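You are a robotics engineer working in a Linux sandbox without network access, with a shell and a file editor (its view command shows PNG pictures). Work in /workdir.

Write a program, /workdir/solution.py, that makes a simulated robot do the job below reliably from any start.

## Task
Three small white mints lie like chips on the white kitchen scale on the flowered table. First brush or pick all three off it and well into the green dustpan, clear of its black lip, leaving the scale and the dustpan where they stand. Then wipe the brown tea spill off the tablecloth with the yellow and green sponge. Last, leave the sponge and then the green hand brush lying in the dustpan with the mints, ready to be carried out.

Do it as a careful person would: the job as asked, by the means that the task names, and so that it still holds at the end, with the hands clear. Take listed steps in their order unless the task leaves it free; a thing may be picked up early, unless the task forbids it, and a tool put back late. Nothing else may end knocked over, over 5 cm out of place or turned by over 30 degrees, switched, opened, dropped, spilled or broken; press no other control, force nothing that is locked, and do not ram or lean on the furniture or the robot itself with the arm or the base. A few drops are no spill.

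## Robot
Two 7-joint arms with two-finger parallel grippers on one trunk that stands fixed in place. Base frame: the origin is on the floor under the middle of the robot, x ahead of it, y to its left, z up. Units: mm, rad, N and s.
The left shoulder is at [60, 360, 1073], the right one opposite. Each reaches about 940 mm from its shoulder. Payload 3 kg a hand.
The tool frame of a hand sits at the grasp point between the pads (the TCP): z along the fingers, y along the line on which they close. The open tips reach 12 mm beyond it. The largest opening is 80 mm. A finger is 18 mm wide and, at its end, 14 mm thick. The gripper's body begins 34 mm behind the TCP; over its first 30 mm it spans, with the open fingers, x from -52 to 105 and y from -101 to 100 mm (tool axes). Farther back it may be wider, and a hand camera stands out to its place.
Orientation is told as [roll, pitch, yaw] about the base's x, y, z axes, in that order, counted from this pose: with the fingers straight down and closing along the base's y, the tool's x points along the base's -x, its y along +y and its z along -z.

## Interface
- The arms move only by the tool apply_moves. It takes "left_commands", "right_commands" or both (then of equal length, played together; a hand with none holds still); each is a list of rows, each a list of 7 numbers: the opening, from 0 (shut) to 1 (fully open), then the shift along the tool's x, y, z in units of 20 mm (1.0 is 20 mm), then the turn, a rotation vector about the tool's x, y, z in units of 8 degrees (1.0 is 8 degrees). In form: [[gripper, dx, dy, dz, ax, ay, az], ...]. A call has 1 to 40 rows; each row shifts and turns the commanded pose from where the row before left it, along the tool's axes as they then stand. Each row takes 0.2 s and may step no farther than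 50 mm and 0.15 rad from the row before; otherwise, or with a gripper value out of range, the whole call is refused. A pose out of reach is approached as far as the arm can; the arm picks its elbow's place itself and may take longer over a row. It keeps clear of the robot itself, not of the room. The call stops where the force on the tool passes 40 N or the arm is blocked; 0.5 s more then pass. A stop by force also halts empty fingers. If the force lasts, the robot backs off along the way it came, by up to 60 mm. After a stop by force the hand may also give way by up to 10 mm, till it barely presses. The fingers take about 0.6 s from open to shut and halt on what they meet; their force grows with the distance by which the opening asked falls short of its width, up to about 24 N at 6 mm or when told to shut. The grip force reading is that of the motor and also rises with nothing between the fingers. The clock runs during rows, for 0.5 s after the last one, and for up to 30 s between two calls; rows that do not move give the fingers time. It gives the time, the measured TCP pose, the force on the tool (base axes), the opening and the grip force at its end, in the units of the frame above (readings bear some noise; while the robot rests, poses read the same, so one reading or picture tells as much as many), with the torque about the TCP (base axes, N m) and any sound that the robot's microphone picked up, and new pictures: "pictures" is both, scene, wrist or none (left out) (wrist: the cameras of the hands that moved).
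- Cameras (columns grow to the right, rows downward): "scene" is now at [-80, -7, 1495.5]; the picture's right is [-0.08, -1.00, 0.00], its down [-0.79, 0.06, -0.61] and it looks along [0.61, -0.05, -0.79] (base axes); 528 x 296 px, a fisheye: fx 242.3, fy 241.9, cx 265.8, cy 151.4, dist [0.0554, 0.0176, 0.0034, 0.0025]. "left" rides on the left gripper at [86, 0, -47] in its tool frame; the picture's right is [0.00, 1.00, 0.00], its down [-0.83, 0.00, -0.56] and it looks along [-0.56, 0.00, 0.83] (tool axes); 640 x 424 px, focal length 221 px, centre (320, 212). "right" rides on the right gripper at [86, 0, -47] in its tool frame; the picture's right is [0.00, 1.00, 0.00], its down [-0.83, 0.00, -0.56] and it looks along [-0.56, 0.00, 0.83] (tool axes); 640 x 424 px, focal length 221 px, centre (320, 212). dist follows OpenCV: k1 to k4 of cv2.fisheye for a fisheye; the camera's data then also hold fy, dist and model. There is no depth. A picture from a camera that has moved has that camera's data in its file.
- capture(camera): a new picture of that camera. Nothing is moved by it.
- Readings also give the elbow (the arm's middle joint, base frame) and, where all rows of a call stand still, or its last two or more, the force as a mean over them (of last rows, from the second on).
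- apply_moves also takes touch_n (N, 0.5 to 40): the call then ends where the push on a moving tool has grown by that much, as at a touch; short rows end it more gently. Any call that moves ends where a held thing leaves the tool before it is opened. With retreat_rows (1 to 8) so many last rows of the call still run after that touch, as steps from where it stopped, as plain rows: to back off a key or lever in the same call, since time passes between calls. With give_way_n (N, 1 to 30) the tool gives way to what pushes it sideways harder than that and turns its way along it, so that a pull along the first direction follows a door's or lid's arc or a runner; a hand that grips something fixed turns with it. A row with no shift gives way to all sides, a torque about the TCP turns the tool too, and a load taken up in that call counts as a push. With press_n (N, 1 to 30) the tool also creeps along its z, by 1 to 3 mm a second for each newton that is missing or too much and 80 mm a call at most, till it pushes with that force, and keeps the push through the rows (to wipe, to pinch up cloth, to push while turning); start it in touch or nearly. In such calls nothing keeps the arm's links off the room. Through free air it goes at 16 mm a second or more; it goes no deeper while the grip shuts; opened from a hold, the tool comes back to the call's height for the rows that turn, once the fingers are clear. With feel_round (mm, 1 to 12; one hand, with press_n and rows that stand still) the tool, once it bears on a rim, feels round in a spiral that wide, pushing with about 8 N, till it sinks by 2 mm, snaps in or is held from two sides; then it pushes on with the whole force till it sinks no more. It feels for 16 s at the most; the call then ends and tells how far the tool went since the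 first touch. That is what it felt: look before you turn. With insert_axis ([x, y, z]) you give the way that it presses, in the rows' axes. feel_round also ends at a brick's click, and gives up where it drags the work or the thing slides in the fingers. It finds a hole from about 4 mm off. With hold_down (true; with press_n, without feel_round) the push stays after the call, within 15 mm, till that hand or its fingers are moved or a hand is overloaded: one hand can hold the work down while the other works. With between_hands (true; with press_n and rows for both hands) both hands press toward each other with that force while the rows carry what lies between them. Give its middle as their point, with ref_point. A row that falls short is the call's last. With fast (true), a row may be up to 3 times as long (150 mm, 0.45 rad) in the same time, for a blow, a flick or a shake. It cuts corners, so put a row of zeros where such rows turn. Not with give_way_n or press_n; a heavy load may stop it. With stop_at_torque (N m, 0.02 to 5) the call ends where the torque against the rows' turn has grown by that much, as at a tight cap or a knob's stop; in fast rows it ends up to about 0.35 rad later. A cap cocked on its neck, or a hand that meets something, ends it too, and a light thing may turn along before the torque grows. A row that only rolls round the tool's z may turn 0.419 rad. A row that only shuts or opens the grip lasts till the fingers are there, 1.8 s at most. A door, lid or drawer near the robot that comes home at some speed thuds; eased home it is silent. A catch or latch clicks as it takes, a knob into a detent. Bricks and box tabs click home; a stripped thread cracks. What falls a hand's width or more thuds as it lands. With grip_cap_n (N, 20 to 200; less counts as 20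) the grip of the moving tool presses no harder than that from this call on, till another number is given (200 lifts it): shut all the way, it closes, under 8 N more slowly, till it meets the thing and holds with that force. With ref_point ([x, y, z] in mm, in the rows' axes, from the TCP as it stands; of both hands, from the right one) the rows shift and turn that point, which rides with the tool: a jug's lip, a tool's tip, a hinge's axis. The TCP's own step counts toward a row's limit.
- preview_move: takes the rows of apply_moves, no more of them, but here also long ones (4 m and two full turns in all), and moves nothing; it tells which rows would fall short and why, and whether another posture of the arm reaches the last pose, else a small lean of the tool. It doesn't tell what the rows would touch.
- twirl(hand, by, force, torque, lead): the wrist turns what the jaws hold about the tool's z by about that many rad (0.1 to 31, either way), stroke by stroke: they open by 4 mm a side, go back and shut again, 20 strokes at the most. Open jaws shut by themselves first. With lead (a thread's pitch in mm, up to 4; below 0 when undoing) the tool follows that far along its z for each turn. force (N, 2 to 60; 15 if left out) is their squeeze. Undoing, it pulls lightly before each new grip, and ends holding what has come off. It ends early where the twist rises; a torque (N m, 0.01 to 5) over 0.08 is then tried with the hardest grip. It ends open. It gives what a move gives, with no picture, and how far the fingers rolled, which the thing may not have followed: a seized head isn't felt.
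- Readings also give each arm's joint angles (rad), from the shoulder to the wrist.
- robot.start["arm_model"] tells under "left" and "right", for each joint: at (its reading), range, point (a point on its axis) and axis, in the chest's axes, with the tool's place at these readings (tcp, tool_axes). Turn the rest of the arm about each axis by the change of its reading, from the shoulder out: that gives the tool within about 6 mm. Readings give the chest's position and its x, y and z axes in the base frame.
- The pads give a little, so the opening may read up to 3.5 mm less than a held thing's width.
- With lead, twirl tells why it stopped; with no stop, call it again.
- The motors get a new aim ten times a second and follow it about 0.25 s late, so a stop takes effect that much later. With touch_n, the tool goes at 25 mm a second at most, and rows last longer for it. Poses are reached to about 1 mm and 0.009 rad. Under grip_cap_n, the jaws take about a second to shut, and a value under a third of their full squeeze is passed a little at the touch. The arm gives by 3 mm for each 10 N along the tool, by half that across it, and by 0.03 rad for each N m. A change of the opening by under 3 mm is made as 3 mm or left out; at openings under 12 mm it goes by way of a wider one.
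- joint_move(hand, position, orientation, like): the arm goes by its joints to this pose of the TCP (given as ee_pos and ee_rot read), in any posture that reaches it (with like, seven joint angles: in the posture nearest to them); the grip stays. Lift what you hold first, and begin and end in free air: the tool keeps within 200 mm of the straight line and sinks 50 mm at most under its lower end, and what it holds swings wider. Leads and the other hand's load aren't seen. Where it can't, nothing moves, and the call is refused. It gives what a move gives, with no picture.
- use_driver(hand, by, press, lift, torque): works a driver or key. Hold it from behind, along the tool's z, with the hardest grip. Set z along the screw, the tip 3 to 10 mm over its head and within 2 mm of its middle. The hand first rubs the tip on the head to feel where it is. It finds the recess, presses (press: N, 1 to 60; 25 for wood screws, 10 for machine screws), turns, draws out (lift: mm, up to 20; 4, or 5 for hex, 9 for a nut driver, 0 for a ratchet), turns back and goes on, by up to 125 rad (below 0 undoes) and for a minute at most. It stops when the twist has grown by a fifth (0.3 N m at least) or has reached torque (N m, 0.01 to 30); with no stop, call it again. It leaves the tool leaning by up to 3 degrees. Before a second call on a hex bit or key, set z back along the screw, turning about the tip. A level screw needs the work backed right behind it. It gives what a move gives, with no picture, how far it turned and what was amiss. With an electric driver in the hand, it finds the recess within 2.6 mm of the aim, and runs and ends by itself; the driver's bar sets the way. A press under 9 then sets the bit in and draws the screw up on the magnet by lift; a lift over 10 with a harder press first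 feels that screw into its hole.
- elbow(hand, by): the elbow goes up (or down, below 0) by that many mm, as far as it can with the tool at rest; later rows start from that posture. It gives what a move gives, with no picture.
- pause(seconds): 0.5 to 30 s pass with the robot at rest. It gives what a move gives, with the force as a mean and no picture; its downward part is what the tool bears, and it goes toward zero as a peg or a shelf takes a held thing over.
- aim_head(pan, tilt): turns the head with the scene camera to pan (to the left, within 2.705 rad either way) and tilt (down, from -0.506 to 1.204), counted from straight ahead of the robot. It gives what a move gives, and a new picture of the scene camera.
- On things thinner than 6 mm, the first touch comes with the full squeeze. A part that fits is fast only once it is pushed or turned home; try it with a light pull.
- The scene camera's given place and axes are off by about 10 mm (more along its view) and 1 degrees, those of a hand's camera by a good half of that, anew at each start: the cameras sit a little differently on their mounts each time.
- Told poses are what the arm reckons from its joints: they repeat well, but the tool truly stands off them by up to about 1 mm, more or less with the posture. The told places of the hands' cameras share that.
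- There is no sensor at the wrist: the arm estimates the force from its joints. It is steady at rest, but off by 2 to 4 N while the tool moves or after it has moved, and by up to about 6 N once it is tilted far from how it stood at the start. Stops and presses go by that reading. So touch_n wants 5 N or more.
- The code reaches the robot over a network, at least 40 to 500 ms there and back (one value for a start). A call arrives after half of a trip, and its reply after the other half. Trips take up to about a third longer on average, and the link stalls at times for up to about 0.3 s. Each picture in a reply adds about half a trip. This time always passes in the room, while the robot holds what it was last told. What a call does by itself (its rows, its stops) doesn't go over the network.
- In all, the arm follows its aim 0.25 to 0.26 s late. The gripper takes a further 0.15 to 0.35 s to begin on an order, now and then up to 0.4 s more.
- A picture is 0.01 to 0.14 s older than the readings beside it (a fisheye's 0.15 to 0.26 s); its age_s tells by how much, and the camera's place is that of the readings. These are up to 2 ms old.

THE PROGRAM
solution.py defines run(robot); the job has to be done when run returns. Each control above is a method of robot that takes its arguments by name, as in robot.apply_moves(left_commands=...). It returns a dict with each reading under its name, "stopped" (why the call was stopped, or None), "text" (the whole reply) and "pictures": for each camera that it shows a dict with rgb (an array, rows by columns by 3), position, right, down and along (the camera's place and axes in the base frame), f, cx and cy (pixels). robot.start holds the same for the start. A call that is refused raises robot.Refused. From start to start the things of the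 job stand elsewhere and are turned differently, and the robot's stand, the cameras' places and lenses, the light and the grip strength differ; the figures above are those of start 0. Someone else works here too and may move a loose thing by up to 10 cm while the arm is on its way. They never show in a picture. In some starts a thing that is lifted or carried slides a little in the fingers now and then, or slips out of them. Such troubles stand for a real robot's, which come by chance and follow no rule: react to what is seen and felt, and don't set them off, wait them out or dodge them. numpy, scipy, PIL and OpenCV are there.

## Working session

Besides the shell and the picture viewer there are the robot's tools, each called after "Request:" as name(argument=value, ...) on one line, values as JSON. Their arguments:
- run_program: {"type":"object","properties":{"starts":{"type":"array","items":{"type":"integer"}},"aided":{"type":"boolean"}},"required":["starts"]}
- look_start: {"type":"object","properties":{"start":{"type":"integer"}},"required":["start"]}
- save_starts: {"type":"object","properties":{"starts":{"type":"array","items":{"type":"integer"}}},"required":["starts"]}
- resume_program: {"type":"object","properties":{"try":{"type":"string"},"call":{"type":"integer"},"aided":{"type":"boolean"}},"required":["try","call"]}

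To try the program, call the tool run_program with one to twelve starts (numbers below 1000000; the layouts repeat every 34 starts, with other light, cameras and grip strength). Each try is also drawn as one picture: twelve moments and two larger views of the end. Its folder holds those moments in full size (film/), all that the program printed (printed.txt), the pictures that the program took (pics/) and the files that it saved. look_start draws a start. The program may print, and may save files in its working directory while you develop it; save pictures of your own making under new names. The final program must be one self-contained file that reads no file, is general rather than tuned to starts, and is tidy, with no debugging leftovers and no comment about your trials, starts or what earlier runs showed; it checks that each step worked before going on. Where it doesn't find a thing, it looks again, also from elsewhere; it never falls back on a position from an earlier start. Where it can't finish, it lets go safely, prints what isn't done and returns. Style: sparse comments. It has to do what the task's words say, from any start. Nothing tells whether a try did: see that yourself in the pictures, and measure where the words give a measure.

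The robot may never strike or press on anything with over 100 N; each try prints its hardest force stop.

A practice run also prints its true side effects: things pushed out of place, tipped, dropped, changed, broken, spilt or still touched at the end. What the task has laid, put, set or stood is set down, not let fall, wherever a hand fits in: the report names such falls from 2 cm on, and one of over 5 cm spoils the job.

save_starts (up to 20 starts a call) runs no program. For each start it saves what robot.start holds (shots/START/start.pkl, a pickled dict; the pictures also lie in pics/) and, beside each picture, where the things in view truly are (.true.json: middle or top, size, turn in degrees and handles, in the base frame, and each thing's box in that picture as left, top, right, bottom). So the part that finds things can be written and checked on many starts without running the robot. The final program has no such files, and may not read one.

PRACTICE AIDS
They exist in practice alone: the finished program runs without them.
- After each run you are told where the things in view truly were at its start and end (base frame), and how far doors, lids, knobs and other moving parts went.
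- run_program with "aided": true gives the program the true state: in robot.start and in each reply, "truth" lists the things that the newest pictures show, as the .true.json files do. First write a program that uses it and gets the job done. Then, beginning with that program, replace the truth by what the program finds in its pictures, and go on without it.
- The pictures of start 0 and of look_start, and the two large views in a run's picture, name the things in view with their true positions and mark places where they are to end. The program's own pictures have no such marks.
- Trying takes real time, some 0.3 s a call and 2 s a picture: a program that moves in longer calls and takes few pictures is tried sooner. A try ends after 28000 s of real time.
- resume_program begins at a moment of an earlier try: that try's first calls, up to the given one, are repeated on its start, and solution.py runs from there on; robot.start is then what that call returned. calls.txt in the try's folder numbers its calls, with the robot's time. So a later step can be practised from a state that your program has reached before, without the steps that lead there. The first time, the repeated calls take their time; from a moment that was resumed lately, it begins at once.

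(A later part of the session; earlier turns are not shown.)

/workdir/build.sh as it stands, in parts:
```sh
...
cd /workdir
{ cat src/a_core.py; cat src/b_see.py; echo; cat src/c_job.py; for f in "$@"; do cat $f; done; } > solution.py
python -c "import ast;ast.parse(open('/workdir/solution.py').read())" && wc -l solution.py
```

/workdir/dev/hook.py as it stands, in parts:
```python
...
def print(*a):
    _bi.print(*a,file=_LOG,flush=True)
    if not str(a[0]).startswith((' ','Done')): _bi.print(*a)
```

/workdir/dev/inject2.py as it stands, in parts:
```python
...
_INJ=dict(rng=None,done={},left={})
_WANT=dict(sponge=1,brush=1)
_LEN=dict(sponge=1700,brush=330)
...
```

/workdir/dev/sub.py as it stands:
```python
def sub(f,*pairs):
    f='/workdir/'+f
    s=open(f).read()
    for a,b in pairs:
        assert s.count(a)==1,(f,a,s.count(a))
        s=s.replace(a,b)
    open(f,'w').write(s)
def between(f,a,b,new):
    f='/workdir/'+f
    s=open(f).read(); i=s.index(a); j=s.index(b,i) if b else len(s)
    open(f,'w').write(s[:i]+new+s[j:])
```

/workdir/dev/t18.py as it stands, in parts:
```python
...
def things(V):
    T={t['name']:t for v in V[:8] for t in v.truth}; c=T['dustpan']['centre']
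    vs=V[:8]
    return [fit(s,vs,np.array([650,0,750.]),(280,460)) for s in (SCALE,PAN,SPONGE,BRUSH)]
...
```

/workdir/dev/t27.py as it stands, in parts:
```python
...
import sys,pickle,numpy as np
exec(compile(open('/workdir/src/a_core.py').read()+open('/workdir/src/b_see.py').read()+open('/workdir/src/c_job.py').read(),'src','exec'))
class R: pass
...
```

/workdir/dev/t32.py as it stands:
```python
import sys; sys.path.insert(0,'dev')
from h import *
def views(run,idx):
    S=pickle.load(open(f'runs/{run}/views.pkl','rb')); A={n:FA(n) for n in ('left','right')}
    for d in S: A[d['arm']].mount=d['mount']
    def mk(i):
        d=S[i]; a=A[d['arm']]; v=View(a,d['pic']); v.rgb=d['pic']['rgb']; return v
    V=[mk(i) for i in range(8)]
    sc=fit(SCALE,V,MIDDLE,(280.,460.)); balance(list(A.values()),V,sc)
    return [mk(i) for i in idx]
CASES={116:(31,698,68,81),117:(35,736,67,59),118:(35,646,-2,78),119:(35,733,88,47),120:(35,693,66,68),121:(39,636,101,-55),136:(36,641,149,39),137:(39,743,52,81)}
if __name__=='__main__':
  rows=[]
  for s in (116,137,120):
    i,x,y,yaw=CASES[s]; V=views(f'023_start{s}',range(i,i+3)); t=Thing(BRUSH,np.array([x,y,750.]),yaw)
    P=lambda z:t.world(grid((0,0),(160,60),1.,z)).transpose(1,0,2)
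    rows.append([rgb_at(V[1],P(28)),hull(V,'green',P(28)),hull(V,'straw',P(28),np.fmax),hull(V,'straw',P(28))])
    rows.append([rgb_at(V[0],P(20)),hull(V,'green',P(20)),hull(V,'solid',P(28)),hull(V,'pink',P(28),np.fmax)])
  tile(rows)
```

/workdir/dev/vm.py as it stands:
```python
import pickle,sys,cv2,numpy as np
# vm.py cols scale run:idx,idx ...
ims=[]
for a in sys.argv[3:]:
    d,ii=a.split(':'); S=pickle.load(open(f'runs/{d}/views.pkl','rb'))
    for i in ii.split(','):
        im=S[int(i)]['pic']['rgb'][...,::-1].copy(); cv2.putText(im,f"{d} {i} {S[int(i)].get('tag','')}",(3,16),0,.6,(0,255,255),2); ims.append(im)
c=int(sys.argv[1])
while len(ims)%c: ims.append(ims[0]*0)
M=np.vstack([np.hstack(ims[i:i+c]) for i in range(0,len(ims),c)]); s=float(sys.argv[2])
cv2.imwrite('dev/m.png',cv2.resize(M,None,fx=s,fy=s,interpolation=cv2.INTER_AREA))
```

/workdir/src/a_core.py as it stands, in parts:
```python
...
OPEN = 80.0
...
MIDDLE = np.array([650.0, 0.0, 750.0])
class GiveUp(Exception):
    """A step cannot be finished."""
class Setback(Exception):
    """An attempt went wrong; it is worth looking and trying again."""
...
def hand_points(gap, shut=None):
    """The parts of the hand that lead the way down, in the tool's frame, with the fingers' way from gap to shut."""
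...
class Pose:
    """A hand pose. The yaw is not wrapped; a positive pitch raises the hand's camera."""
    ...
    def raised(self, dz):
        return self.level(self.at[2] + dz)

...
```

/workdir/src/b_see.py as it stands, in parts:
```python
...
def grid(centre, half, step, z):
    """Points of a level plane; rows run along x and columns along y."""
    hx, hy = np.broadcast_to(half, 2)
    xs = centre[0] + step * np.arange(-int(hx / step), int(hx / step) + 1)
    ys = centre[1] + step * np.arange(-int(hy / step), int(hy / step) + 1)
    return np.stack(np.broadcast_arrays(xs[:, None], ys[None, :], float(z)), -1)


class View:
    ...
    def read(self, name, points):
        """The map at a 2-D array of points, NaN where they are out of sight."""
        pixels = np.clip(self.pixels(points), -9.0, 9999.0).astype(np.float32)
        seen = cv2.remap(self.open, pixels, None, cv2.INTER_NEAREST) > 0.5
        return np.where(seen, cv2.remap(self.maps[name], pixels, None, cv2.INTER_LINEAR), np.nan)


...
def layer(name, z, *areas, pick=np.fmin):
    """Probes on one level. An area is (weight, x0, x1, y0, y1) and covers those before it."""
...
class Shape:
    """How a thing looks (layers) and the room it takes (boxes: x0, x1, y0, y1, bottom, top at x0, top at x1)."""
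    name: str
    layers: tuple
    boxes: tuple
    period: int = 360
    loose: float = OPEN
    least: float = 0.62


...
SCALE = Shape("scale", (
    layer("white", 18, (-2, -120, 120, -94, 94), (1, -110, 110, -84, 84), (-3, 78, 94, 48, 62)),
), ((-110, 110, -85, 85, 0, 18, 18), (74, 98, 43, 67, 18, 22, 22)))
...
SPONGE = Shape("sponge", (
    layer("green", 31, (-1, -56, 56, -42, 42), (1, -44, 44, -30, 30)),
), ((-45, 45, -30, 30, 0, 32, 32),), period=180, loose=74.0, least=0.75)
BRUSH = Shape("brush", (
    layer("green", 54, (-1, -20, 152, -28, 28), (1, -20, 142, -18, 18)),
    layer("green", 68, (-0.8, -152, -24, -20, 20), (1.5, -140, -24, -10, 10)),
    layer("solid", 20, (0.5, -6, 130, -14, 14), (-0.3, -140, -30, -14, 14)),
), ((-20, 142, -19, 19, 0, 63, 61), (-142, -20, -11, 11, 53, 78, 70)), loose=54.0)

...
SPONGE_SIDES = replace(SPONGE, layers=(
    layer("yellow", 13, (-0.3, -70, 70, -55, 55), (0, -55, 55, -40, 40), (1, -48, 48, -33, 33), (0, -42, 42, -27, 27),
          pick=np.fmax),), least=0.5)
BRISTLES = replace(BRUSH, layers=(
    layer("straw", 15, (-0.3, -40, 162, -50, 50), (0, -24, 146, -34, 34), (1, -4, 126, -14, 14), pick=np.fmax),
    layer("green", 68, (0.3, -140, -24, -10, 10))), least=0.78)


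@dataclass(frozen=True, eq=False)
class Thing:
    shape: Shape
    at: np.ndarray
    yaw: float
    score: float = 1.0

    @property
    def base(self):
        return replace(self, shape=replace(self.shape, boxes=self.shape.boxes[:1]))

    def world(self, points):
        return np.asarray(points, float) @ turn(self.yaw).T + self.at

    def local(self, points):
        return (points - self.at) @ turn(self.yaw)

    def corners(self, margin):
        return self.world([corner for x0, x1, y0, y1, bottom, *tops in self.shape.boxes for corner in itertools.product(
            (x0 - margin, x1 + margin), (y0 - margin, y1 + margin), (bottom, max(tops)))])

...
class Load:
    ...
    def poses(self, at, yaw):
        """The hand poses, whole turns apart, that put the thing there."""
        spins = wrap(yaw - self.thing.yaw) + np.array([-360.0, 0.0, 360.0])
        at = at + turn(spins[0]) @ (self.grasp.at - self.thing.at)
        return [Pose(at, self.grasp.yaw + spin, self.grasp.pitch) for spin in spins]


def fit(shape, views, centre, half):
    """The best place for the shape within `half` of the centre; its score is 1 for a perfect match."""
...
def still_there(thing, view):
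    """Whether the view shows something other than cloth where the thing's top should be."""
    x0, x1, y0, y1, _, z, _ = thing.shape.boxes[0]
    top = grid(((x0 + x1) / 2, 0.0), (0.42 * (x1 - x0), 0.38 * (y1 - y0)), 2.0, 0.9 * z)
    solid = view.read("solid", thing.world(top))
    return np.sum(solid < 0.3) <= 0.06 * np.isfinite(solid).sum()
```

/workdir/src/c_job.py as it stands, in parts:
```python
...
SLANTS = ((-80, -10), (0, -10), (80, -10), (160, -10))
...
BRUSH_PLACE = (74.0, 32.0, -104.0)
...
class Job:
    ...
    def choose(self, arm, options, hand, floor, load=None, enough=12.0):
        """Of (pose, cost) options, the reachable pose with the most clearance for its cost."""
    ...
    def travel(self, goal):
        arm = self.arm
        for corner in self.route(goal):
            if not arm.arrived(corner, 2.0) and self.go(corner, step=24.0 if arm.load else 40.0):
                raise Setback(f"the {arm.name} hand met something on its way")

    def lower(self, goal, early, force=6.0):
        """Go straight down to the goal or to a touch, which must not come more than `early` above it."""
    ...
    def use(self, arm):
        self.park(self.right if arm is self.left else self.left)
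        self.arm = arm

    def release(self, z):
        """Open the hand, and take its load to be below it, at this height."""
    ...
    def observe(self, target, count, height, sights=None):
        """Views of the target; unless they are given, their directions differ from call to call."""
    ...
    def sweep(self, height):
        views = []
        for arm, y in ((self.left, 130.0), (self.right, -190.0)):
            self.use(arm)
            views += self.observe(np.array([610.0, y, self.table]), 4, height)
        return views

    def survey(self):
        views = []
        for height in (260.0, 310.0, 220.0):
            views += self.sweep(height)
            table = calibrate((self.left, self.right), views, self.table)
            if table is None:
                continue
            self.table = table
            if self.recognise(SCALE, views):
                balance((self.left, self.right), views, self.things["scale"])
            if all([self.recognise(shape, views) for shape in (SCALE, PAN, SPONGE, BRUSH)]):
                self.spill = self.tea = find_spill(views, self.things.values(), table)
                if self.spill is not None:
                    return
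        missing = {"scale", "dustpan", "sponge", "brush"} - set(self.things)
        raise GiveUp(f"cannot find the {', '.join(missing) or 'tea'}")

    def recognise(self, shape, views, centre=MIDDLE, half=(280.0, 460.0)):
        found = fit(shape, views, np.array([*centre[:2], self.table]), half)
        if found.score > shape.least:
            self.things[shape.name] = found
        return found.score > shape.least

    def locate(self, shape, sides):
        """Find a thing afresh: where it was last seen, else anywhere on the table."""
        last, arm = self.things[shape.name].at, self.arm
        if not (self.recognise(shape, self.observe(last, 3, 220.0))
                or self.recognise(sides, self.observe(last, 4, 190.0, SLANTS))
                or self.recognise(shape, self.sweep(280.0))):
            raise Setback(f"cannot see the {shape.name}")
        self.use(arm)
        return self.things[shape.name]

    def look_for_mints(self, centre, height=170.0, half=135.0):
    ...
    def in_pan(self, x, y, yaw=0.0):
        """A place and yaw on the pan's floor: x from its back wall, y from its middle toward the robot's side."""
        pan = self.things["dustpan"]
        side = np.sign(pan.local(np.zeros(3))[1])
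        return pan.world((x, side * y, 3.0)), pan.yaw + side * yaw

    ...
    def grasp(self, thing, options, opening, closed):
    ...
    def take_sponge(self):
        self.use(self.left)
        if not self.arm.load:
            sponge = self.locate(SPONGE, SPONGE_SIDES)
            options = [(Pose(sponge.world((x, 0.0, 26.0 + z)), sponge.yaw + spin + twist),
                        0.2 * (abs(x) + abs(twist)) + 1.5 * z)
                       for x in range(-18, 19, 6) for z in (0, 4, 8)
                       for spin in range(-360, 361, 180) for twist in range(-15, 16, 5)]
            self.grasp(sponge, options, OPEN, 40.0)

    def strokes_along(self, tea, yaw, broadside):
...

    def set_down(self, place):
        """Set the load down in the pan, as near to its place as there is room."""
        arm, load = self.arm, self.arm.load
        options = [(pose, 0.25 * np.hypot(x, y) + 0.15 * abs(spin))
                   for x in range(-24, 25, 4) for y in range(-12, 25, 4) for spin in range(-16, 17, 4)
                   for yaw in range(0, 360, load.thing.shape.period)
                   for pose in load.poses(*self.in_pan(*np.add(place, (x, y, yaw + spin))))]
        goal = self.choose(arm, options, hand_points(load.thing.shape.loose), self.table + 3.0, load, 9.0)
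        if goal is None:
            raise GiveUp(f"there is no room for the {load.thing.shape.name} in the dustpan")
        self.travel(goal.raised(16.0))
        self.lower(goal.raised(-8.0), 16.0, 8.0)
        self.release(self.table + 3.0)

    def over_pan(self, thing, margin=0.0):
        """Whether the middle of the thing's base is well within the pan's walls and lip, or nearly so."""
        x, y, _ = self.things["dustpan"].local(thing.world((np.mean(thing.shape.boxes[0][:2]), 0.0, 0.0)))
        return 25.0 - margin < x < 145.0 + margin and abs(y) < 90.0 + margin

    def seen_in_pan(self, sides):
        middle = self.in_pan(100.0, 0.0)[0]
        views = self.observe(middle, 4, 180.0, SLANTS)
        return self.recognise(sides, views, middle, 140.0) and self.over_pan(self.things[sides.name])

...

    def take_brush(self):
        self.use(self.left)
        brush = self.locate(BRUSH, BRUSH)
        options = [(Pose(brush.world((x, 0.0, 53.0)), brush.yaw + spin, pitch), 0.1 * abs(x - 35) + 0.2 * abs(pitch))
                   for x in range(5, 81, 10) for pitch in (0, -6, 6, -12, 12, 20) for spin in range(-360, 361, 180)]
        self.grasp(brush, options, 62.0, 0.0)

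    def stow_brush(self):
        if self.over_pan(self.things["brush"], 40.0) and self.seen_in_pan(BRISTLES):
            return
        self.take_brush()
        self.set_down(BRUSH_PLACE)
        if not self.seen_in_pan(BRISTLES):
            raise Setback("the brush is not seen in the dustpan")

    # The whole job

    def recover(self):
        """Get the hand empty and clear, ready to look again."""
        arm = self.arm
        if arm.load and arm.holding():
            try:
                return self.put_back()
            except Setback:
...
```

View /workdir/dev/m.png

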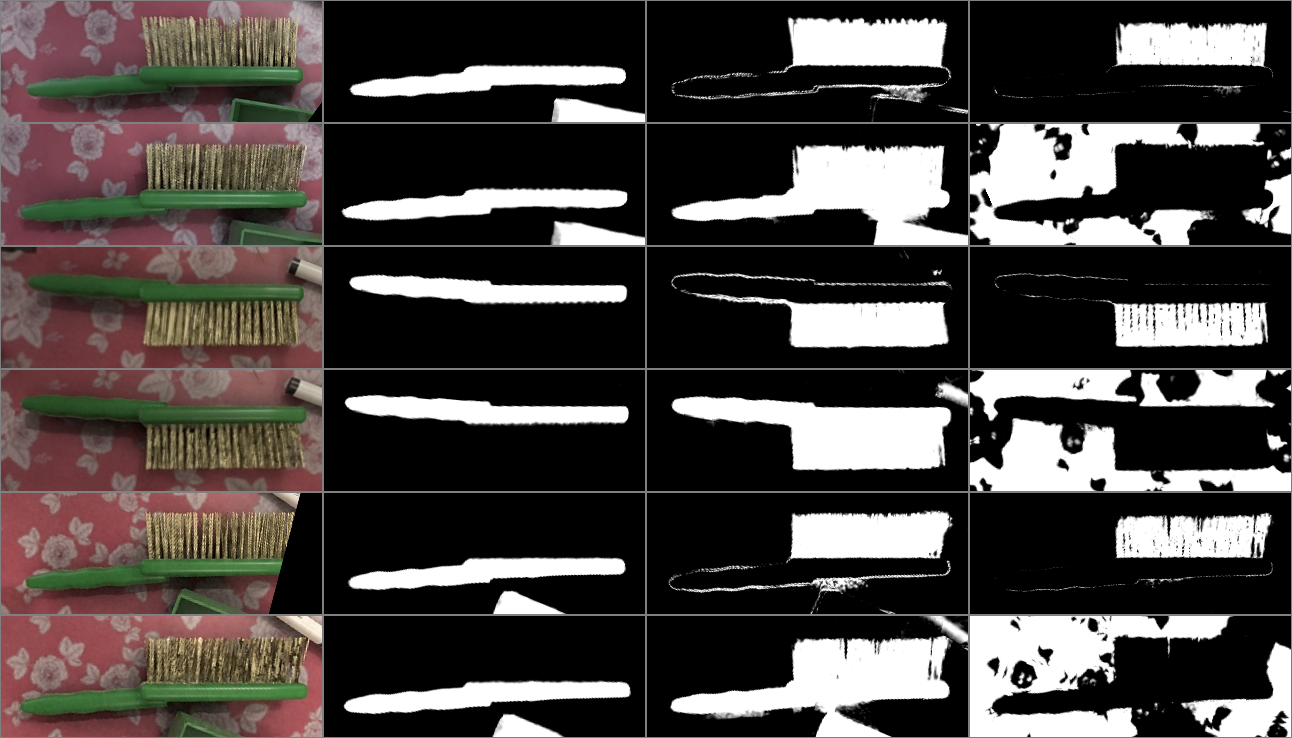

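```bash
cd /workdir; cp -r src dev/src_022; python - <<'E'
import sys; sys.path.insert(0,'dev')
from sub import sub
sub('src/b_see.py',
("""    period: int = 360
    loose: float = OPEN
""","""    period: int = 360
    hold: tuple = (0.0, 0.0, 0.0)
    loose: float = OPEN
"""),
("""period=180, loose=74.0, least=0.75)""","""period=180, hold=(0, 0, 26), loose=74.0, least=0.75)"""),
("""78, 70)), loose=54.0)""","""78, 70)), hold=(35, 0, 53), loose=54.0)"""),
("""least=0.78)

""","""least=0.78)


def toppled(side, lift):
    \"\"\"The brush on its side, its bristles toward that side of its y, and propped up by the lift.\"\"\"
    def span(a, b):
        return sorted((side * a, side * b))

    return replace(BRUSH, layers=(
        layer("straw", 26 + lift, (-1, -30, 150, *span(4, 74)), (1, -16, 136, *span(18, 62))),
        layer("green", 24 + lift, (1, -20, 140, *span(0, 16)), (2, -136, -20, *span(-10, 4))),
    ), boxes=((-20, 142, *span(0, 62), 0, 38 + lift, 38 + lift), (-142, -20, *span(-14, 10), 8, 30 + lift, 30 + lift)),
        hold=(-45, 0, 17 + lift))


TOPPLED = [toppled(side, lift) for side in (-1, 1) for lift in (0, 15, 30, 45)]

"""),
("""    top = grid(((x0 + x1) / 2, 0.0), (0.42""","""    top = grid(((x0 + x1) / 2, (y0 + y1) / 2), (0.42"""))
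E
cat > dev/t33.py <<'E'
import sys; sys.path.insert(0,'dev')
from t32 import *
for s,(i,x,y,yaw) in CASES.items():
    log=open(f'runs/023_start{s}/log.txt').read()
    if s in (119,121,136): print(log[log.index('INJECT brush'):].split('* fit')[0].count('look'),end=' ')
    n=log[log.index('INJECT brush'):].split('* fit')[0].count('look')
    if n==4: i+=4
    V=views(f'023_start{s}',range(i,i+7)); print(s,'truth',x,y,yaw)
    for name,W in (('top',V[:3]),('slant',V[3:]),('all',V)):
        F=[fit(sh,W,MIDDLE,(280.,460.)) for sh in TOPPLED]; b=max(F,key=lambda f:f.score)
        print('   ',name,[round(float(f.score),2) for f in F],b.world((0,np.sign(b.shape.boxes[0][2]+b.shape.boxes[0][3])*22,0))[:2].round(),round(b.yaw))
E
python dev/t33.py
```

```text
116 truth 698 68 81
    top [0.89, 0.72, 0.39, 0.27, 0.63, 0.54, 0.34, 0.26] [698.  69.] 81
    slant [0.73, 0.32, 0.3, 0.26, 0.4, 0.29, 0.27, 0.24] [698.  69.] 81
    all [0.71, 0.24, 0.19, 0.17, 0.38, 0.24, 0.19, 0.18] [698.  69.] 81
117 truth 736 67 59
    top [0.56, 0.45, 0.35, 0.33, 0.89, 0.73, 0.52, 0.31] [736.  67.] 59
    slant [0.47, 0.31, 0.28, 0.23, 0.78, 0.27, 0.26, 0.23] [736.  66.] 59
    all [0.46, 0.27, 0.26, 0.24, 0.77, 0.3, 0.27, 0.24] [736.  66.] 59
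118 truth 646 -2 78
    top [0.87, 0.77, 0.6, 0.42, 0.54, 0.47, 0.35, 0.26] [647.  -1.] 78
    slant [0.71, 0.34, 0.3, 0.3, 0.38, 0.28, 0.25, 0.22] [647.  -2.] 77
    all [0.68, 0.28, 0.27, 0.24, 0.35, 0.3, 0.26, 0.23] [647.  -1.] 77
4 119 truth 733 88 47
    top [0.4, 0.33, 0.27, 0.3, 0.27, 0.28, 0.25, 0.2] [741.  88.] 54
    slant [0.27, 0.24, 0.22, 0.29, 0.28, 0.29, 0.27, 0.2] [424. 357.] 91
    all [0.27, 0.23, 0.28, 0.34, 0.27, 0.23, 0.2, 0.12] [889. 231.] -56
120 truth 693 66 68
    top [0.86, 0.72, 0.46, 0.34, 0.52, 0.43, 0.3, 0.26] [693.  68.] 68
    slant [0.75, 0.31, 0.28, 0.25, 0.42, 0.28, 0.26, 0.21] [694.  68.] 67
    all [0.71, 0.27, 0.25, 0.22, 0.38, 0.24, 0.22, 0.2] [693.  68.] 68
3 121 truth 636 101 -55
    top [0.67, 0.64, 0.55, 0.42, 0.85, 0.83, 0.74, 0.61] [637.  96.] -54
    slant [0.29, 0.35, 0.25, 0.23, 0.31, 0.43, 0.37, 0.18] [631. 108.] -54
    all [0.29, 0.32, 0.24, 0.16, 0.27, 0.43, 0.36, 0.17] [628. 110.] -54
4 136 truth 641 149 39
    top [0.74, 0.81, 0.86, 0.77, 0.4, 0.47, 0.55, 0.48] [642. 151.] 38
    slant [0.25, 0.45, 0.73, 0.54, 0.26, 0.23, 0.39, 0.23] [641. 150.] 38
    all [0.22, 0.44, 0.7, 0.51, 0.23, 0.2, 0.36, 0.2] [641. 151.] 38
137 truth 743 52 81
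    top [0.56, 0.46, 0.36, 0.34, 0.89, 0.75, 0.56, 0.37] [743.  53.] 80
    slant [0.48, 0.28, 0.26, 0.23, 0.81, 0.27, 0.24, 0.23] [743.  53.] 80
    all [0.45, 0.26, 0.26, 0.24, 0.77, 0.31, 0.28, 0.23] [743.  53.] 80
```

```bash
cd /workdir; python - <<'E'
import sys; sys.path.insert(0,'dev')
from sub import sub, between
sub('src/b_see.py',
("hold=(-45, 0, 17 + lift))","hold=(-45, 0, 17 + lift), least=0.72)"),
("TOPPLED = [toppled(side, lift) for side in (-1, 1) for lift in (0, 15, 30, 45)]","ANY_BRUSH = [BRUSH] + [toppled(side, lift) for side in (-1, 1) for lift in (0, 20, 40)]"))
sub('src/c_job.py',
("if self.recognise(SCALE, views):","if self.recognise([SCALE], views):"),
("if all([self.recognise(shape, views) for","if all([self.recognise([shape], views) for"),
("""    def recognise(self, shape, views, centre=MIDDLE, half=(280.0, 460.0)):
        found = fit(shape, views, np.array([*centre[:2], self.table]), half)
        if found.score > shape.least:
            self.things[shape.name] = found
        return found.score > shape.least

    def locate(self, shape, sides):
""","""    def recognise(self, shapes, views, centre=MIDDLE, half=(280.0, 460.0)):
        \"\"\"Whether the views show a thing in one of its shapes; its place is then noted.\"\"\"
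        fits = [fit(shape, views, np.array([*centre[:2], self.table]), half) for shape in shapes]
        fits = [found for found in fits if found.score > found.shape.least]
        if fits:
            self.things[shapes[0].name] = max(fits, key=lambda found: found.score)
        return bool(fits)

    def locate(self, shapes, sides):
"""),
("""        last, arm = self.things[shape.name].at, self.arm
        if not (self.recognise(shape, self.observe(last, 3, 220.0))
                or self.recognise(sides, self.observe(last, 4, 190.0, SLANTS))
                or self.recognise(shape, self.sweep(280.0))):
            raise Setback(f"cannot see the {shape.name}")
        self.use(arm)
        return self.things[shape.name]
""","""        self.use(self.left)
        last = self.things[sides.name].at
        if not (self.recognise(shapes, self.observe(last, 3, 220.0))
                or self.recognise([sides], self.observe(last, 4, 190.0, SLANTS))
                or self.recognise(shapes, self.sweep(280.0))):
            raise Setback(f"cannot see the {sides.name}")
        self.use(self.left)
        return self.things[sides.name]
"""),
("sponge = self.locate(SPONGE, SPONGE_SIDES)","sponge = self.locate([SPONGE], SPONGE_SIDES)"),
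("""            options = [(Pose(sponge.world((x, 0.0, 26.0 + z)), sponge.yaw + spin + twist),""",
 """            options = [(Pose(sponge.world(np.add(SPONGE.hold, (x, 0, z))), sponge.yaw + spin + twist),"""),
("return self.recognise(sides, views, middle, 140.0)","return self.recognise([sides], views, middle, 140.0)"),
)
between('src/c_job.py',"    def set_down(self, place):","    def seen_in_pan(",'''    def set_down(self, place):
        """Set the load down in the pan, as near to its place as there is room; else on top of what is there."""
        arm, load = self.arm, self.arm.load
        options = [(pose, 0.25 * np.hypot(x, y) + 0.15 * abs(spin))
                   for x in range(-24, 25, 4) for y in range(-12, 25, 4) for spin in range(-16, 17, 4)
                   for yaw in range(0, 360, load.thing.shape.period)
                   for pose in load.poses(*self.in_pan(*np.add(place, (x, y, yaw + spin))))]
        for lift in (0.0, 40.0):
            goal = self.choose(arm, [(pose.raised(lift), cost) for pose, cost in options],
                               hand_points(load.thing.shape.loose), self.table + 3.0 + lift, load, 9.0)
            if goal:
                self.travel(goal.raised(16.0))
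                self.lower(goal.raised(-8.0 - lift), 16.0 + lift, 8.0)
                return self.release(self.table + 3.0)
        raise GiveUp(f"there is no room for the {load.thing.shape.name} in the dustpan")

    def over_pan(self, thing, margin=0.0):
        """Whether the thing's middle and that of its base are well within the pan's walls and lip, or nearly so."""
        x, y, _ = self.things["dustpan"].local(np.array([thing.at, thing.base.corners(0.0).mean(0)])).T
        return np.all((np.abs(x - 85.0) < 60.0 + margin) & (np.abs(y) < 90.0 + margin))

''')
between('src/c_job.py',"    def take_brush(self):","    # The whole job",'''    def take_brush(self):
        brush = self.things["brush"]
        options = [(Pose(brush.world(np.add(brush.shape.hold, (x, 0, 0))), brush.yaw + spin, pitch),
                    0.1 * abs(x) + 0.2 * abs(pitch))
                   for x in range(-30, 41, 10) for pitch in (0, -6, 6, -12, 12, 20) for spin in range(-360, 361, 180)]
        self.grasp(brush, options, 62.0, 0.0)

    def brush_in_pan(self):
        if self.over_pan(self.things["brush"], 40.0) and self.seen_in_pan(BRISTLES):
            return True
        return self.over_pan(self.locate(ANY_BRUSH, BRUSH))

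    def stow_brush(self):
        if not self.brush_in_pan():
            self.take_brush()
            self.set_down(BRUSH_PLACE)
            if not self.brush_in_pan():
                raise Setback("the brush is not seen in the dustpan")

''')
sub('dev/inject2.py',("_WANT=dict(sponge=1,brush=1)","_WANT=dict(sponge=0,brush=1)"))
E
grep -h "fit ('brush'" runs/022*/log.txt | sed 's/np.float64//g' | awk '{printf "%s ", $(NF-1)}'; echo; cat > dev/t34.py <<'E'
import sys; sys.path.insert(0,'dev')
from t32 import *
import glob,re
for d in sorted(glob.glob('runs/022*')):
    log=open(d+'/log.txt').read()
    parts=log.split("* fit ('brush'")
    i=int(re.findall(r'look (\d+)',parts[1])[-1])
    V=views(d[5:],range(i-2,i+1))
    print(d,[round(float(fit(sh,V,MIDDLE,(280.,460.)).score),2) for sh in ANY_BRUSH])
E
python dev/t34.py; ./build.sh dev/hook.py dev/inject2.py
```

```text
(0.9)) (0.91)) (0.93)) (0.87)) (0.91)) (0.9)) (0.84)) (0.88)) (0.93)) (0.9)) (0.87)) (0.94)) (0.89)) (0.9)) (0.95)) (0.86)) (0.92)) (0.94)) (0.89)) (0.92)) (0.92)) (0.76)) (0.86)) (0.95)) (0.91)) (0.89)) (0.97)) (0.85)) (0.92)) (0.92)) (0.89)) (0.88)) (0.95)) (0.9)) (0.89)) (0.92)) 
runs/022_start104 [0.91, 0.32, 0.3, 0.27, 0.31, 0.3, 0.33]
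runs/022_start105 [0.91, 0.32, 0.29, 0.28, 0.33, 0.3, 0.27]
runs/022_start106 [0.88, 0.28, 0.28, 0.27, 0.29, 0.28, 0.27]
runs/022_start107 [0.87, 0.35, 0.34, 0.32, 0.28, 0.28, 0.27]
runs/022_start108 [0.9, 0.35, 0.33, 0.31, 0.34, 0.32, 0.27]
runs/022_start109 [0.92, 0.33, 0.3, 0.28, 0.36, 0.32, 0.27]
runs/022_start110 [0.92, 0.31, 0.3, 0.28, 0.32, 0.29, 0.27]
runs/022_start111 [0.87, 0.27, 0.25, 0.25, 0.38, 0.34, 0.29]
runs/022_start112 [0.88, 0.32, 0.31, 0.29, 0.31, 0.3, 0.27]
runs/022_start113 [0.92, 0.3, 0.31, 0.28, 0.3, 0.33, 0.27]
runs/022_start114 [0.88, 0.3, 0.29, 0.27, 0.27, 0.28, 0.27]
runs/022_start115 [0.89, 0.36, 0.33, 0.3, 0.34, 0.32, 0.29]
1226 solution.py
```

Request:
run_program(starts=[116,117,118,119,120,121,136,137])

```text
start 116: the program ran to its end; ended at 363 s after 185 calls; force stops 0; side effects: hand brush was dropped, not set down; hand brush was let fall 8 cm into its place; picture: runs/024_start116/film.png
truly, at the start (base frame, mm): mint middle [478.0, -145.0, 771.0], turned -93.0 degrees; dustpan middle [550.0, 192.0, 782.0], turned 90.0 degrees; mint middle [499.0, -288.0, 771.0], turned 147.0 degrees; mint middle [501.0, -260.0, 771.0], turned -2.0 degrees; sponge middle [446.0, -32.0, 766.0]; hand brush middle [750.0, 60.0, 789.0], turned 90.0 degrees; kitchen scale middle [570.0, -210.0, 759.0], turned 90.0 degrees; kitchen scale tare button middle [656.0, -155.0, 769.0], slid to -0.0 (shut 0.0, open 2.0); marker pen middle [800.0, 240.0, 759.0], turned 102.0 degrees; single paper bucket middle [853.0, -191.0, 824.0], turned 101.0 degrees
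truly, at the end (base frame, mm): mint middle [475.0, 183.0, 756.0], turned -70.0 degrees; dustpan middle [549.0, 192.0, 782.0], turned 90.0 degrees; mint middle [470.0, 251.0, 757.0], turned 165.0 degrees; mint middle [452.0, 212.0, 757.0], turned 83.0 degrees; sponge middle [614.0, 299.0, 772.0]; hand brush middle [511.0, 294.0, 772.0], turned -38.0 degrees
truly, parts that move: kitchen scale tare button slides from 0 (shut) to 2 (open) mm: -0 at the start, -0 to -0 on the way, -0 at the end
INJECT brush 9 14 [551. 216. 862.]
Setback: the brush slipped out
Stopped, as the brush lies where the hand cannot get at it. Not done: leaving the brush in the dustpan.

start 117: the program ran to its end; ended at 435 s after 220 calls; force stops 0; side effects: hand brush was let fall 3 cm into its place; picture: runs/024_start117/film.png
truly, at the start (base frame, mm): mint middle [522.0, -268.0, 771.0], turned -175.0 degrees; dustpan middle [550.0, 192.0, 782.0], turned 90.0 degrees; mint middle [540.0, -176.0, 771.0], turned -156.0 degrees; mint middle [473.0, -246.0, 771.0], turned 95.0 degrees; sponge middle [512.0, -60.0, 766.0]; hand brush middle [750.0, 60.0, 789.0], turned 90.0 degrees; kitchen scale middle [570.0, -210.0, 759.0], turned 90.0 degrees; kitchen scale tare button middle [656.0, -155.0, 769.0], slid to -0.0 (shut 0.0, open 2.0); marker pen middle [800.0, 240.0, 759.0], turned 102.0 degrees
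truly, at the end (base frame, mm): dustpan middle [550.0, 192.0, 782.0], turned 90.0 degrees; sponge middle [608.0, 269.0, 770.0]; hand brush middle [703.0, 110.0, 768.0], turned 71.0 degrees
truly, parts that move: kitchen scale tare button slides from 0 (shut) to 2 (open) mm: -0 at the start, -0 to -0 on the way, -0 at the end
INJECT brush 2 6 [710. 119. 824.]
Setback: the brush slipped out
Setback: the brush has moved
Setback: the brush has moved
Setback: the brush has moved
Setback: the brush has moved
Setback: the brush has moved
Stopped, as there were too many setbacks. Not done: leaving the brush in the dustpan.

start 118: the program ran to its end; ended at 697 s after 332 calls; force stops 0; side effects: none; picture: runs/024_start118/film.png
truly, at the start (base frame, mm): mint middle [453.0, -251.0, 771.0], turned 56.0 degrees; dustpan middle [500.0, 142.0, 782.0], turned 90.0 degrees; mint middle [482.0, -254.0, 771.0], turned 12.0 degrees; mint middle [475.0, -313.0, 771.0], turned 156.0 degrees; sponge middle [403.0, -92.0, 766.0]; hand brush middle [700.0, 9.0, 789.0], turned 90.0 degrees; kitchen scale middle [520.0, -260.0, 759.0], turned 90.0 degrees; kitchen scale tare button middle [606.0, -205.0, 769.0], slid to -0.0 (shut 0.0, open 2.0); single paper bucket middle [803.0, -242.0, 824.0], turned 100.0 degrees; plastic bag middle [734.0, -466.0, 760.0]; paper bucket middle [698.0, -650.0, 840.0], turned 90.0 degrees; paper bucket middle [698.0, -650.0, 832.0], turned 30.0 degrees; paper bucket middle [698.0, -650.0, 824.0], turned 105.0 degrees; packing sleeve middle [698.0, -650.0, 845.0]
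truly, at the end (base frame, mm): mint middle [426.0, 128.0, 756.0], turned 147.0 degrees; dustpan middle [500.0, 142.0, 782.0], turned 90.0 degrees; mint middle [406.0, 159.0, 757.0], turned 121.0 degrees; mint middle [418.0, 196.0, 757.0], turned 176.0 degrees; sponge middle [556.0, 221.0, 770.0]; hand brush middle [662.0, -28.0, 780.0], turned 46.0 degrees; kitchen scale middle [520.0, -260.0, 759.0], turned 90.0 degrees; paper bucket middle [698.0, -650.0, 840.0], turned 90.0 degrees; paper bucket middle [698.0, -650.0, 832.0], turned 30.0 degrees; paper bucket middle [698.0, -650.0, 824.0], turned 105.0 degrees; packing sleeve middle [698.0, -650.0, 845.0]
truly, parts that move: kitchen scale tare button slides from 0 (shut) to 2 (open) mm: -0 at the start, -0 to -0 on the way, -0 at the end
INJECT brush 0 14 [620.  95. 863.]
Setback: the brush slipped out
Setback: cannot see the brush
Setback: cannot see the brush
Setback: cannot see the brush
Setback: cannot see the brush
Setback: cannot see the brush
Stopped, as there were too many setbacks. Not done: leaving the brush in the dustpan.

start 119: the program ran to its end; ended at 451 s after 221 calls; force stops 0; side effects: none; picture: runs/024_start119/film.png
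truly, at the start (base frame, mm): mint middle [477.0, -161.0, 771.0], turned -118.0 degrees; dustpan middle [550.0, 242.0, 782.0], turned 90.0 degrees; mint middle [584.0, -141.0, 771.0], turned -39.0 degrees; mint middle [578.0, -108.0, 771.0], turned -12.0 degrees; sponge middle [464.0, -4.0, 766.0]; hand brush middle [750.0, 109.0, 789.0], turned 90.0 degrees; kitchen scale middle [570.0, -160.0, 759.0], turned 90.0 degrees; kitchen scale tare button middle [656.0, -105.0, 769.0], slid to -0.0 (shut 0.0, open 2.0); marker pen middle [800.0, 290.0, 759.0], turned 102.0 degrees; single paper bucket middle [853.0, -142.0, 824.0], turned 100.0 degrees; plastic bag middle [784.0, -366.0, 760.0]; tied handle middle [772.0, 514.0, 836.0]; paper bucket middle [748.0, -550.0, 840.0], turned 90.0 degrees; paper bucket middle [748.0, -550.0, 832.0], turned 30.0 degrees; paper bucket middle [748.0, -550.0, 824.0], turned 105.0 degrees; packing sleeve middle [748.0, -550.0, 845.0]
truly, at the end (base frame, mm): mint middle [469.0, 299.0, 757.0], turned -114.0 degrees; dustpan middle [549.0, 242.0, 782.0], turned 90.0 degrees; mint middle [476.0, 232.0, 756.0], turned -17.0 degrees; mint middle [457.0, 261.0, 757.0], turned 91.0 degrees; sponge middle [607.0, 323.0, 770.0]; hand brush middle [520.0, 305.0, 794.0], turned -24.0 degrees
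truly, parts that move: kitchen scale tare button slides from 0 (shut) to 2 (open) mm: -0 at the start, -0 to -0 on the way, -0 at the end
Setback: the mint is no longer there
INJECT brush 2 14 [642. 211. 864.]
Setback: the brush slipped out

start 120: the program ran to its end; ended at 447 s after 212 calls; force stops 0; side effects: dustpan was pushed out of place; hand brush was dropped, not set down; hand brush was let fall 5 cm into its place; picture: runs/024_start120/film.png
truly, at the start (base frame, mm): mint middle [565.0, -309.0, 771.0], turned 69.0 degrees; dustpan middle [550.0, 142.0, 782.0], turned 90.0 degrees; mint middle [610.0, -257.0, 771.0], turned -39.0 degrees; mint middle [570.0, -270.0, 771.0], turned 12.0 degrees; sponge middle [516.0, -104.0, 766.0]; hand brush middle [750.0, 9.0, 789.0], turned 90.0 degrees; kitchen scale middle [570.0, -260.0, 759.0], turned 90.0 degrees; kitchen scale tare button middle [656.0, -205.0, 769.0], slid to -0.0 (shut 0.0, open 2.0); marker pen middle [800.0, 190.0, 759.0], turned 102.0 degrees
truly, at the end (base frame, mm): mint middle [488.0, 272.0, 757.0], turned 73.0 degrees; dustpan middle [554.0, 201.0, 782.0], turned 76.0 degrees; mint middle [480.0, 207.0, 756.0], turned -17.0 degrees; mint middle [470.0, 240.0, 757.0], turned 108.0 degrees; sponge middle [627.0, 265.0, 770.0]; hand brush middle [519.0, 197.0, 795.0], turned -17.0 degrees
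truly, parts that move: kitchen scale tare button slides from 0 (shut) to 2 (open) mm: -0 at the start, -0 to -0 on the way, -0 at the end
INJECT brush 10 14 [552. 166. 864.]
Setback: the brush slipped out

start 121: the program ran to its end; ended at 449 s after 201 calls; force stops 0; side effects: none; picture: runs/024_start121/film.png
truly, at the start (base frame, mm): mint middle [625.0, -271.0, 771.0], turned -154.0 degrees; dustpan middle [550.0, 192.0, 782.0], turned 90.0 degrees; mint middle [559.0, -140.0, 771.0], turned -173.0 degrees; mint middle [547.0, -204.0, 771.0], turned 120.0 degrees; sponge middle [450.0, -33.0, 766.0]; hand brush middle [725.0, 116.0, 789.0], turned -89.0 degrees; tied handle middle [772.0, 464.0, 836.0]; marker pen middle [800.0, 240.0, 759.0], turned 102.0 degrees; kitchen scale middle [570.0, -210.0, 759.0], turned 90.0 degrees; finished bucket middle [770.0, 465.0, 825.0], turned 160.0 degrees; kitchen scale tare button middle [656.0, -155.0, 769.0], slid to -0.0 (shut 0.0, open 2.0)
truly, at the end (base frame, mm): mint middle [465.0, 239.0, 757.0], turned -134.0 degrees; dustpan middle [545.0, 186.0, 782.0], turned 92.0 degrees; mint middle [473.0, 172.0, 756.0], turned -144.0 degrees; mint middle [449.0, 202.0, 757.0], turned -125.0 degrees; sponge middle [607.0, 268.0, 770.0]; hand brush middle [516.0, 258.0, 789.0], turned -32.0 degrees
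truly, parts that move: kitchen scale tare button slides from 0 (shut) to 2 (open) mm: -0 at the start, -0 to -0 on the way, -0 at the end
INJECT brush 1 13 [657. 134. 856.]
Setback: the brush slipped out

start 136: the program ran to its end; ended at 408 s after 181 calls; force stops 0; side effects: none; picture: runs/024_start136/film.png
truly, at the start (base frame, mm): mint middle [644.0, -202.0, 771.0], turned 49.0 degrees; dustpan middle [600.0, 142.0, 782.0], turned 90.0 degrees; mint middle [654.0, -320.0, 771.0], turned -12.0 degrees; mint middle [530.0, -259.0, 771.0], turned -151.0 degrees; sponge middle [520.0, -80.0, 766.0]; hand brush middle [800.0, 9.0, 789.0], turned 90.0 degrees; kitchen scale middle [620.0, -260.0, 759.0], turned 90.0 degrees; kitchen scale tare button middle [706.0, -205.0, 769.0], slid to -0.0 (shut 0.0, open 2.0)
truly, at the end (base frame, mm): mint middle [526.0, 131.0, 756.0], turned 77.0 degrees; dustpan middle [600.0, 142.0, 782.0], turned 90.0 degrees; mint middle [520.0, 199.0, 757.0], turned 13.0 degrees; sponge middle [585.0, 280.0, 773.0]; hand brush middle [614.0, 223.0, 773.0], turned 42.0 degrees
truly, parts that move: kitchen scale tare button slides from 0 (shut) to 2 (open) mm: -0 at the start, -0 to -0 on the way, -0 at the end
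INJECT brush 3 14 [679. 119. 864.]
Setback: the brush slipped out
Stopped, as the brush lies where the hand cannot get at it. Not done: leaving the brush in the dustpan.

start 137: the program ran to its end; ended at 343 s after 178 calls; force stops 0; side effects: hand brush was let fall 3 cm into its place; picture: runs/024_start137/film.png
truly, at the start (base frame, mm): mint middle [506.0, -288.0, 771.0], turned -46.0 degrees; dustpan middle [550.0, 192.0, 782.0], turned 90.0 degrees; mint middle [481.0, -175.0, 771.0], turned -128.0 degrees; mint middle [553.0, -135.0, 771.0], turned 148.0 degrees; sponge middle [491.0, -46.0, 766.0]; hand brush middle [750.0, 60.0, 789.0], turned 90.0 degrees; kitchen scale middle [570.0, -210.0, 759.0], turned 90.0 degrees; kitchen scale tare button middle [656.0, -155.0, 769.0], slid to -0.0 (shut 0.0, open 2.0); marker pen middle [800.0, 240.0, 759.0], turned 102.0 degrees; tied handle middle [772.0, 465.0, 836.0]; single paper bucket middle [853.0, -191.0, 824.0], turned 101.0 degrees; finished bucket middle [770.0, 465.0, 825.0], turned 160.0 degrees; long loose string middle [926.0, 156.0, 766.0]; long loose string middle [937.0, 174.0, 762.0]
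truly, at the end (base frame, mm): mint middle [469.0, 248.0, 757.0], turned -29.0 degrees; dustpan middle [550.0, 192.0, 782.0], turned 90.0 degrees; mint middle [459.0, 213.0, 757.0], turned -29.0 degrees; sponge middle [601.0, 279.0, 770.0]; hand brush middle [537.0, 195.0, 807.0], turned 50.0 degrees
truly, parts that move: kitchen scale tare button slides from 0 (shut) to 2 (open) mm: -0 at the start, -0 to -0 on the way, -0 at the end
INJECT brush 7 14 [578. 200. 864.]
Setback: the brush slipped out
```

```bash
cd /workdir; awk '/INJECT brush/{f=1} f' runs/024_start120/log.txt | grep -v "look" | sed 's/np.float64//g' | cut -c1-150 | head -60; a=""; for s in 116 117 118 120 136; do i=$(awk '/INJECT brush/{f=1} f&&/look/{print $2; exit}' runs/024_start$s/log.txt); echo $s $i; a="$a 024_start$s:$((i+1))"; done; python dev/vm.py 3 0.66 $a 024_start117:34
```

```text
INJECT brush 10 14 [552. 166. 864.]
   345.1 l 2 rows  -> (552 166 863.7) yaw -194 pitch 0 gap 54.0 gf 0.1 F [-1.2, -0.3, -0.3] elb 1352 [2s]
   347.4 l 5 rows  -> (552 166 863.7) yaw -194 pitch 0 gap 0.0 gf 20.3 F [-1.2, -0.3, -0.2] elb 1352 [2s]
Setback: the brush slipped out
   348.9 l 1 rows {'grip_cap_n': 20.0} -> (552 166 863.7) yaw -194 pitch 0 gap 54.3 gf 0.0 F [-1.2, -0.3, -0.3] elb 1352 [1s]
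   351.0 l 7 rows  -> (552 167 923.7) yaw -194 pitch 0 gap 54.3 gf 0.0 F [0.0, -0.4, -0.4] elb 1372 [2s]
   352.8 l 5 rows  -> (586 202 929.2) yaw -178 pitch -10 gap 54.3 gf 0.0 F [0.7, -0.8, -1.0] elb 1355 [2s]
   356.8 l 14 rows  -> (554 237 929.4) yaw -98 pitch -10 gap 54.3 gf 0.1 F [-0.5, -1.1, -0.2] elb 1380 [3s]
   360.6 l 14 rows  -> (513 212 929.3) yaw -18 pitch -10 gap 54.3 gf 0.0 F [0.1, 0.4, 0.1] elb 1392 [3s]
   364.4 l 14 rows  -> (531 167 929.7) yaw 62 pitch -10 gap 54.3 gf 0.0 F [0.0, -0.6, 0.3] elb 1379 [3s]
 * fit ('brush', [455.0, 134.8, 749.5], (19.3), (0.63)) [0.3s]
   366.9 l 6 rows  -> (535 202 969.0) yaw 58 pitch 14 gap 54.3 gf 0.0 F [-0.1, -0.6, -0.6] elb 1386 [2s]
   371.9 l 20 rows  -> (507 195 969.9) yaw -62 pitch -0 gap 54.3 gf 0.1 F [-0.1, 0.0, -0.8] elb 1394 [4s]
   375.3 l 12 rows  -> (484 121 969.2) yaw -122 pitch 22 gap 54.3 gf 0.1 F [-1.2, -0.1, 0.3] elb 1390 [3s]
 * fit ('brush', [520.5, 119.0, 749.5], (0.1), (0.6)) [0.3s]
 * fit ('brush', [526.2, 194.4, 749.5], (-5.7), (0.66)) [0.2s]
 * fit ('brush', [520.5, 193.8, 749.5], (-2.7), (0.53)) [0.2s]
 * fit ('brush', [517.7, 202.2, 749.5], (1.5), (0.32)) [0.2s]
 * fit ('brush', [520.5, 106.3, 749.5], (-1.0), (0.64)) [0.2s]
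 * fit ('brush', [516.2, 110.5, 749.5], (-1.5), (0.77)) [0.2s]
 * fit ('brush', [512.8, 116.2, 749.5], (-2.6), (0.52)) [0.2s]
 * choose left ('(471 112 786.5) yaw -1 pitch 0', 'room 14.3 slack 89') [0.0s]
   381.6 l 20 rows  -> (472 112 859.3) yaw -2 pitch 0 gap 62.3 gf 0.1 F [0.0, -0.2, -0.7] elb 1367 [5s]
   382.9 l 3 rows  -> (471 112 846.7) yaw -2 pitch 0 gap 62.3 gf 0.0 F [-0.3, -1.5, 0.3] elb 1363 [1s]
 * still_there True [0.0s]
   386.9 l 15 rows {'touch_n': 8.0} -> (471 112 798.5) yaw -2 pitch -0 gap 62.3 gf 0.1 F [1.1, 0.1, -0.9] elb 1340 [4s]
   389.8 l 11 rows {'touch_n': 6.0} -> (471 112 787.2) yaw -1 pitch -0 gap 62.3 gf 0.2 F [-0.2, -0.1, 0.5] elb 1334 [3s]
   395.6 l 1 rows {'grip_cap_n': 40.0} -> (471 111 786.8) yaw -1 pitch 0 gap 25.6 gf 25.8 F [-1.0, -0.5, -1.5] elb 1333 [15s]
 * choose left None [0.6s]
 * choose left ('(469 188 829.8) yaw -14 pitch 0', 'room 9.3 slack 110') [0.0s]
   398.1 l 5 rows  -> (471 111 844.3) yaw -1 pitch 1 gap 25.6 gf 26.1 F [-1.4, -0.5, -5.6] elb 1361 [8s]
   399.9 l 6 rows  -> (469 188 846.3) yaw -13 pitch 0 gap 25.6 gf 26.0 F [-1.0, -0.7, -5.2] elb 1373 [6s]
   410.4 l 46 rows {'touch_n': 8.0} -> (470 188 787.0) yaw -14 pitch -1 gap 25.6 gf 26.4 F [-0.9, 0.1, 0.0] STOP stopped in row 4 (left hand): the for
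   411.7 l 1 rows {'grip_cap_n': 20.0} -> (470 188 787.0) yaw -14 pitch -1 gap 53.6 gf 0.0 F [-0.7, -0.8, 0.2] elb 1345 [3s]
   413.8 l 7 rows  -> (470 189 846.7) yaw -14 pitch -1 gap 53.6 gf 0.0 F [-0.2, -0.5, -0.8] elb 1373 [2s]
   415.1 l 3 rows  -> (470 189 859.8) yaw -14 pitch -1 gap 53.6 gf 0.0 F [-0.1, -0.3, -0.2] elb 1378 [1s]
   418.4 l 13 rows  -> (531 166 929.6) yaw 62 pitch -10 gap 53.6 gf 0.1 F [-1.2, -0.5, -0.8] elb 1379 [3s]
   422.3 l 14 rows  -> (513 212 929.4) yaw -18 pitch -10 gap 53.6 gf 0.1 F [-0.1, 0.4, 0.7] elb 1392 [3s]
   426.1 l 14 rows  -> (554 237 929.3) yaw -98 pitch -10 gap 53.6 gf 0.1 F [0.2, -0.9, -0.7] elb 1379 [3s]
   429.9 l 14 rows  -> (587 202 929.4) yaw -178 pitch -10 gap 53.6 gf 0.1 F [-0.1, -1.5, -0.4] elb 1355 [3s]
 * fit ('brush', [530.3, 189.0, 749.5], (-6.7), (0.59)) [0.3s]
   432.6 l 7 rows  -> (459 180 969.6) yaw -182 pitch 20 gap 53.6 gf 0.1 F [0.1, 0.3, 0.2] elb 1399 [2s]
   436.7 l 15 rows  -> (514 168 969.0) yaw -92 pitch 8 gap 53.6 gf 0.0 F [-0.2, -0.3, -0.4] elb 1389 [3s]
   441.4 l 18 rows  -> (580 200 969.5) yaw 18 pitch 24 gap 53.6 gf 0.0 F [-0.8, -1.7, -1.0] elb 1349 [4s]
 * fit ('brush', [522.1, 178.8, 749.5], (-12.2), (0.56)) [0.3s]
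 * fit ('brush', [541.7, 254.8, 749.5], (-19.4), (0.68)) [0.2s]
 * fit ('brush', [538.3, 253.1, 749.5], (-18.6), (0.65)) [0.2s]
 * fit ('brush', [541.2, 253.3, 749.5], (-20.6), (0.46)) [0.2s]
 * fit ('brush', [514.2, 171.9, 749.5], (-15.4), (0.84)) [0.2s]
 * fit ('brush', [511.9, 174.2, 749.5], (-15.8), (0.83)) [0.2s]
 * fit ('brush', [511.8, 176.8, 749.5], (-16.4), (0.66)) [0.2s]
Done: leaving the brush in the dustpan
   446.6 l 14 rows  -> (350 500 1079.1) yaw -0 pitch -0 gap 53.6 gf 0.1 F [0.0, -0.3, -0.6] elb 1361 [4s]
116 31
117 31
118 31
120 31
136 31
```

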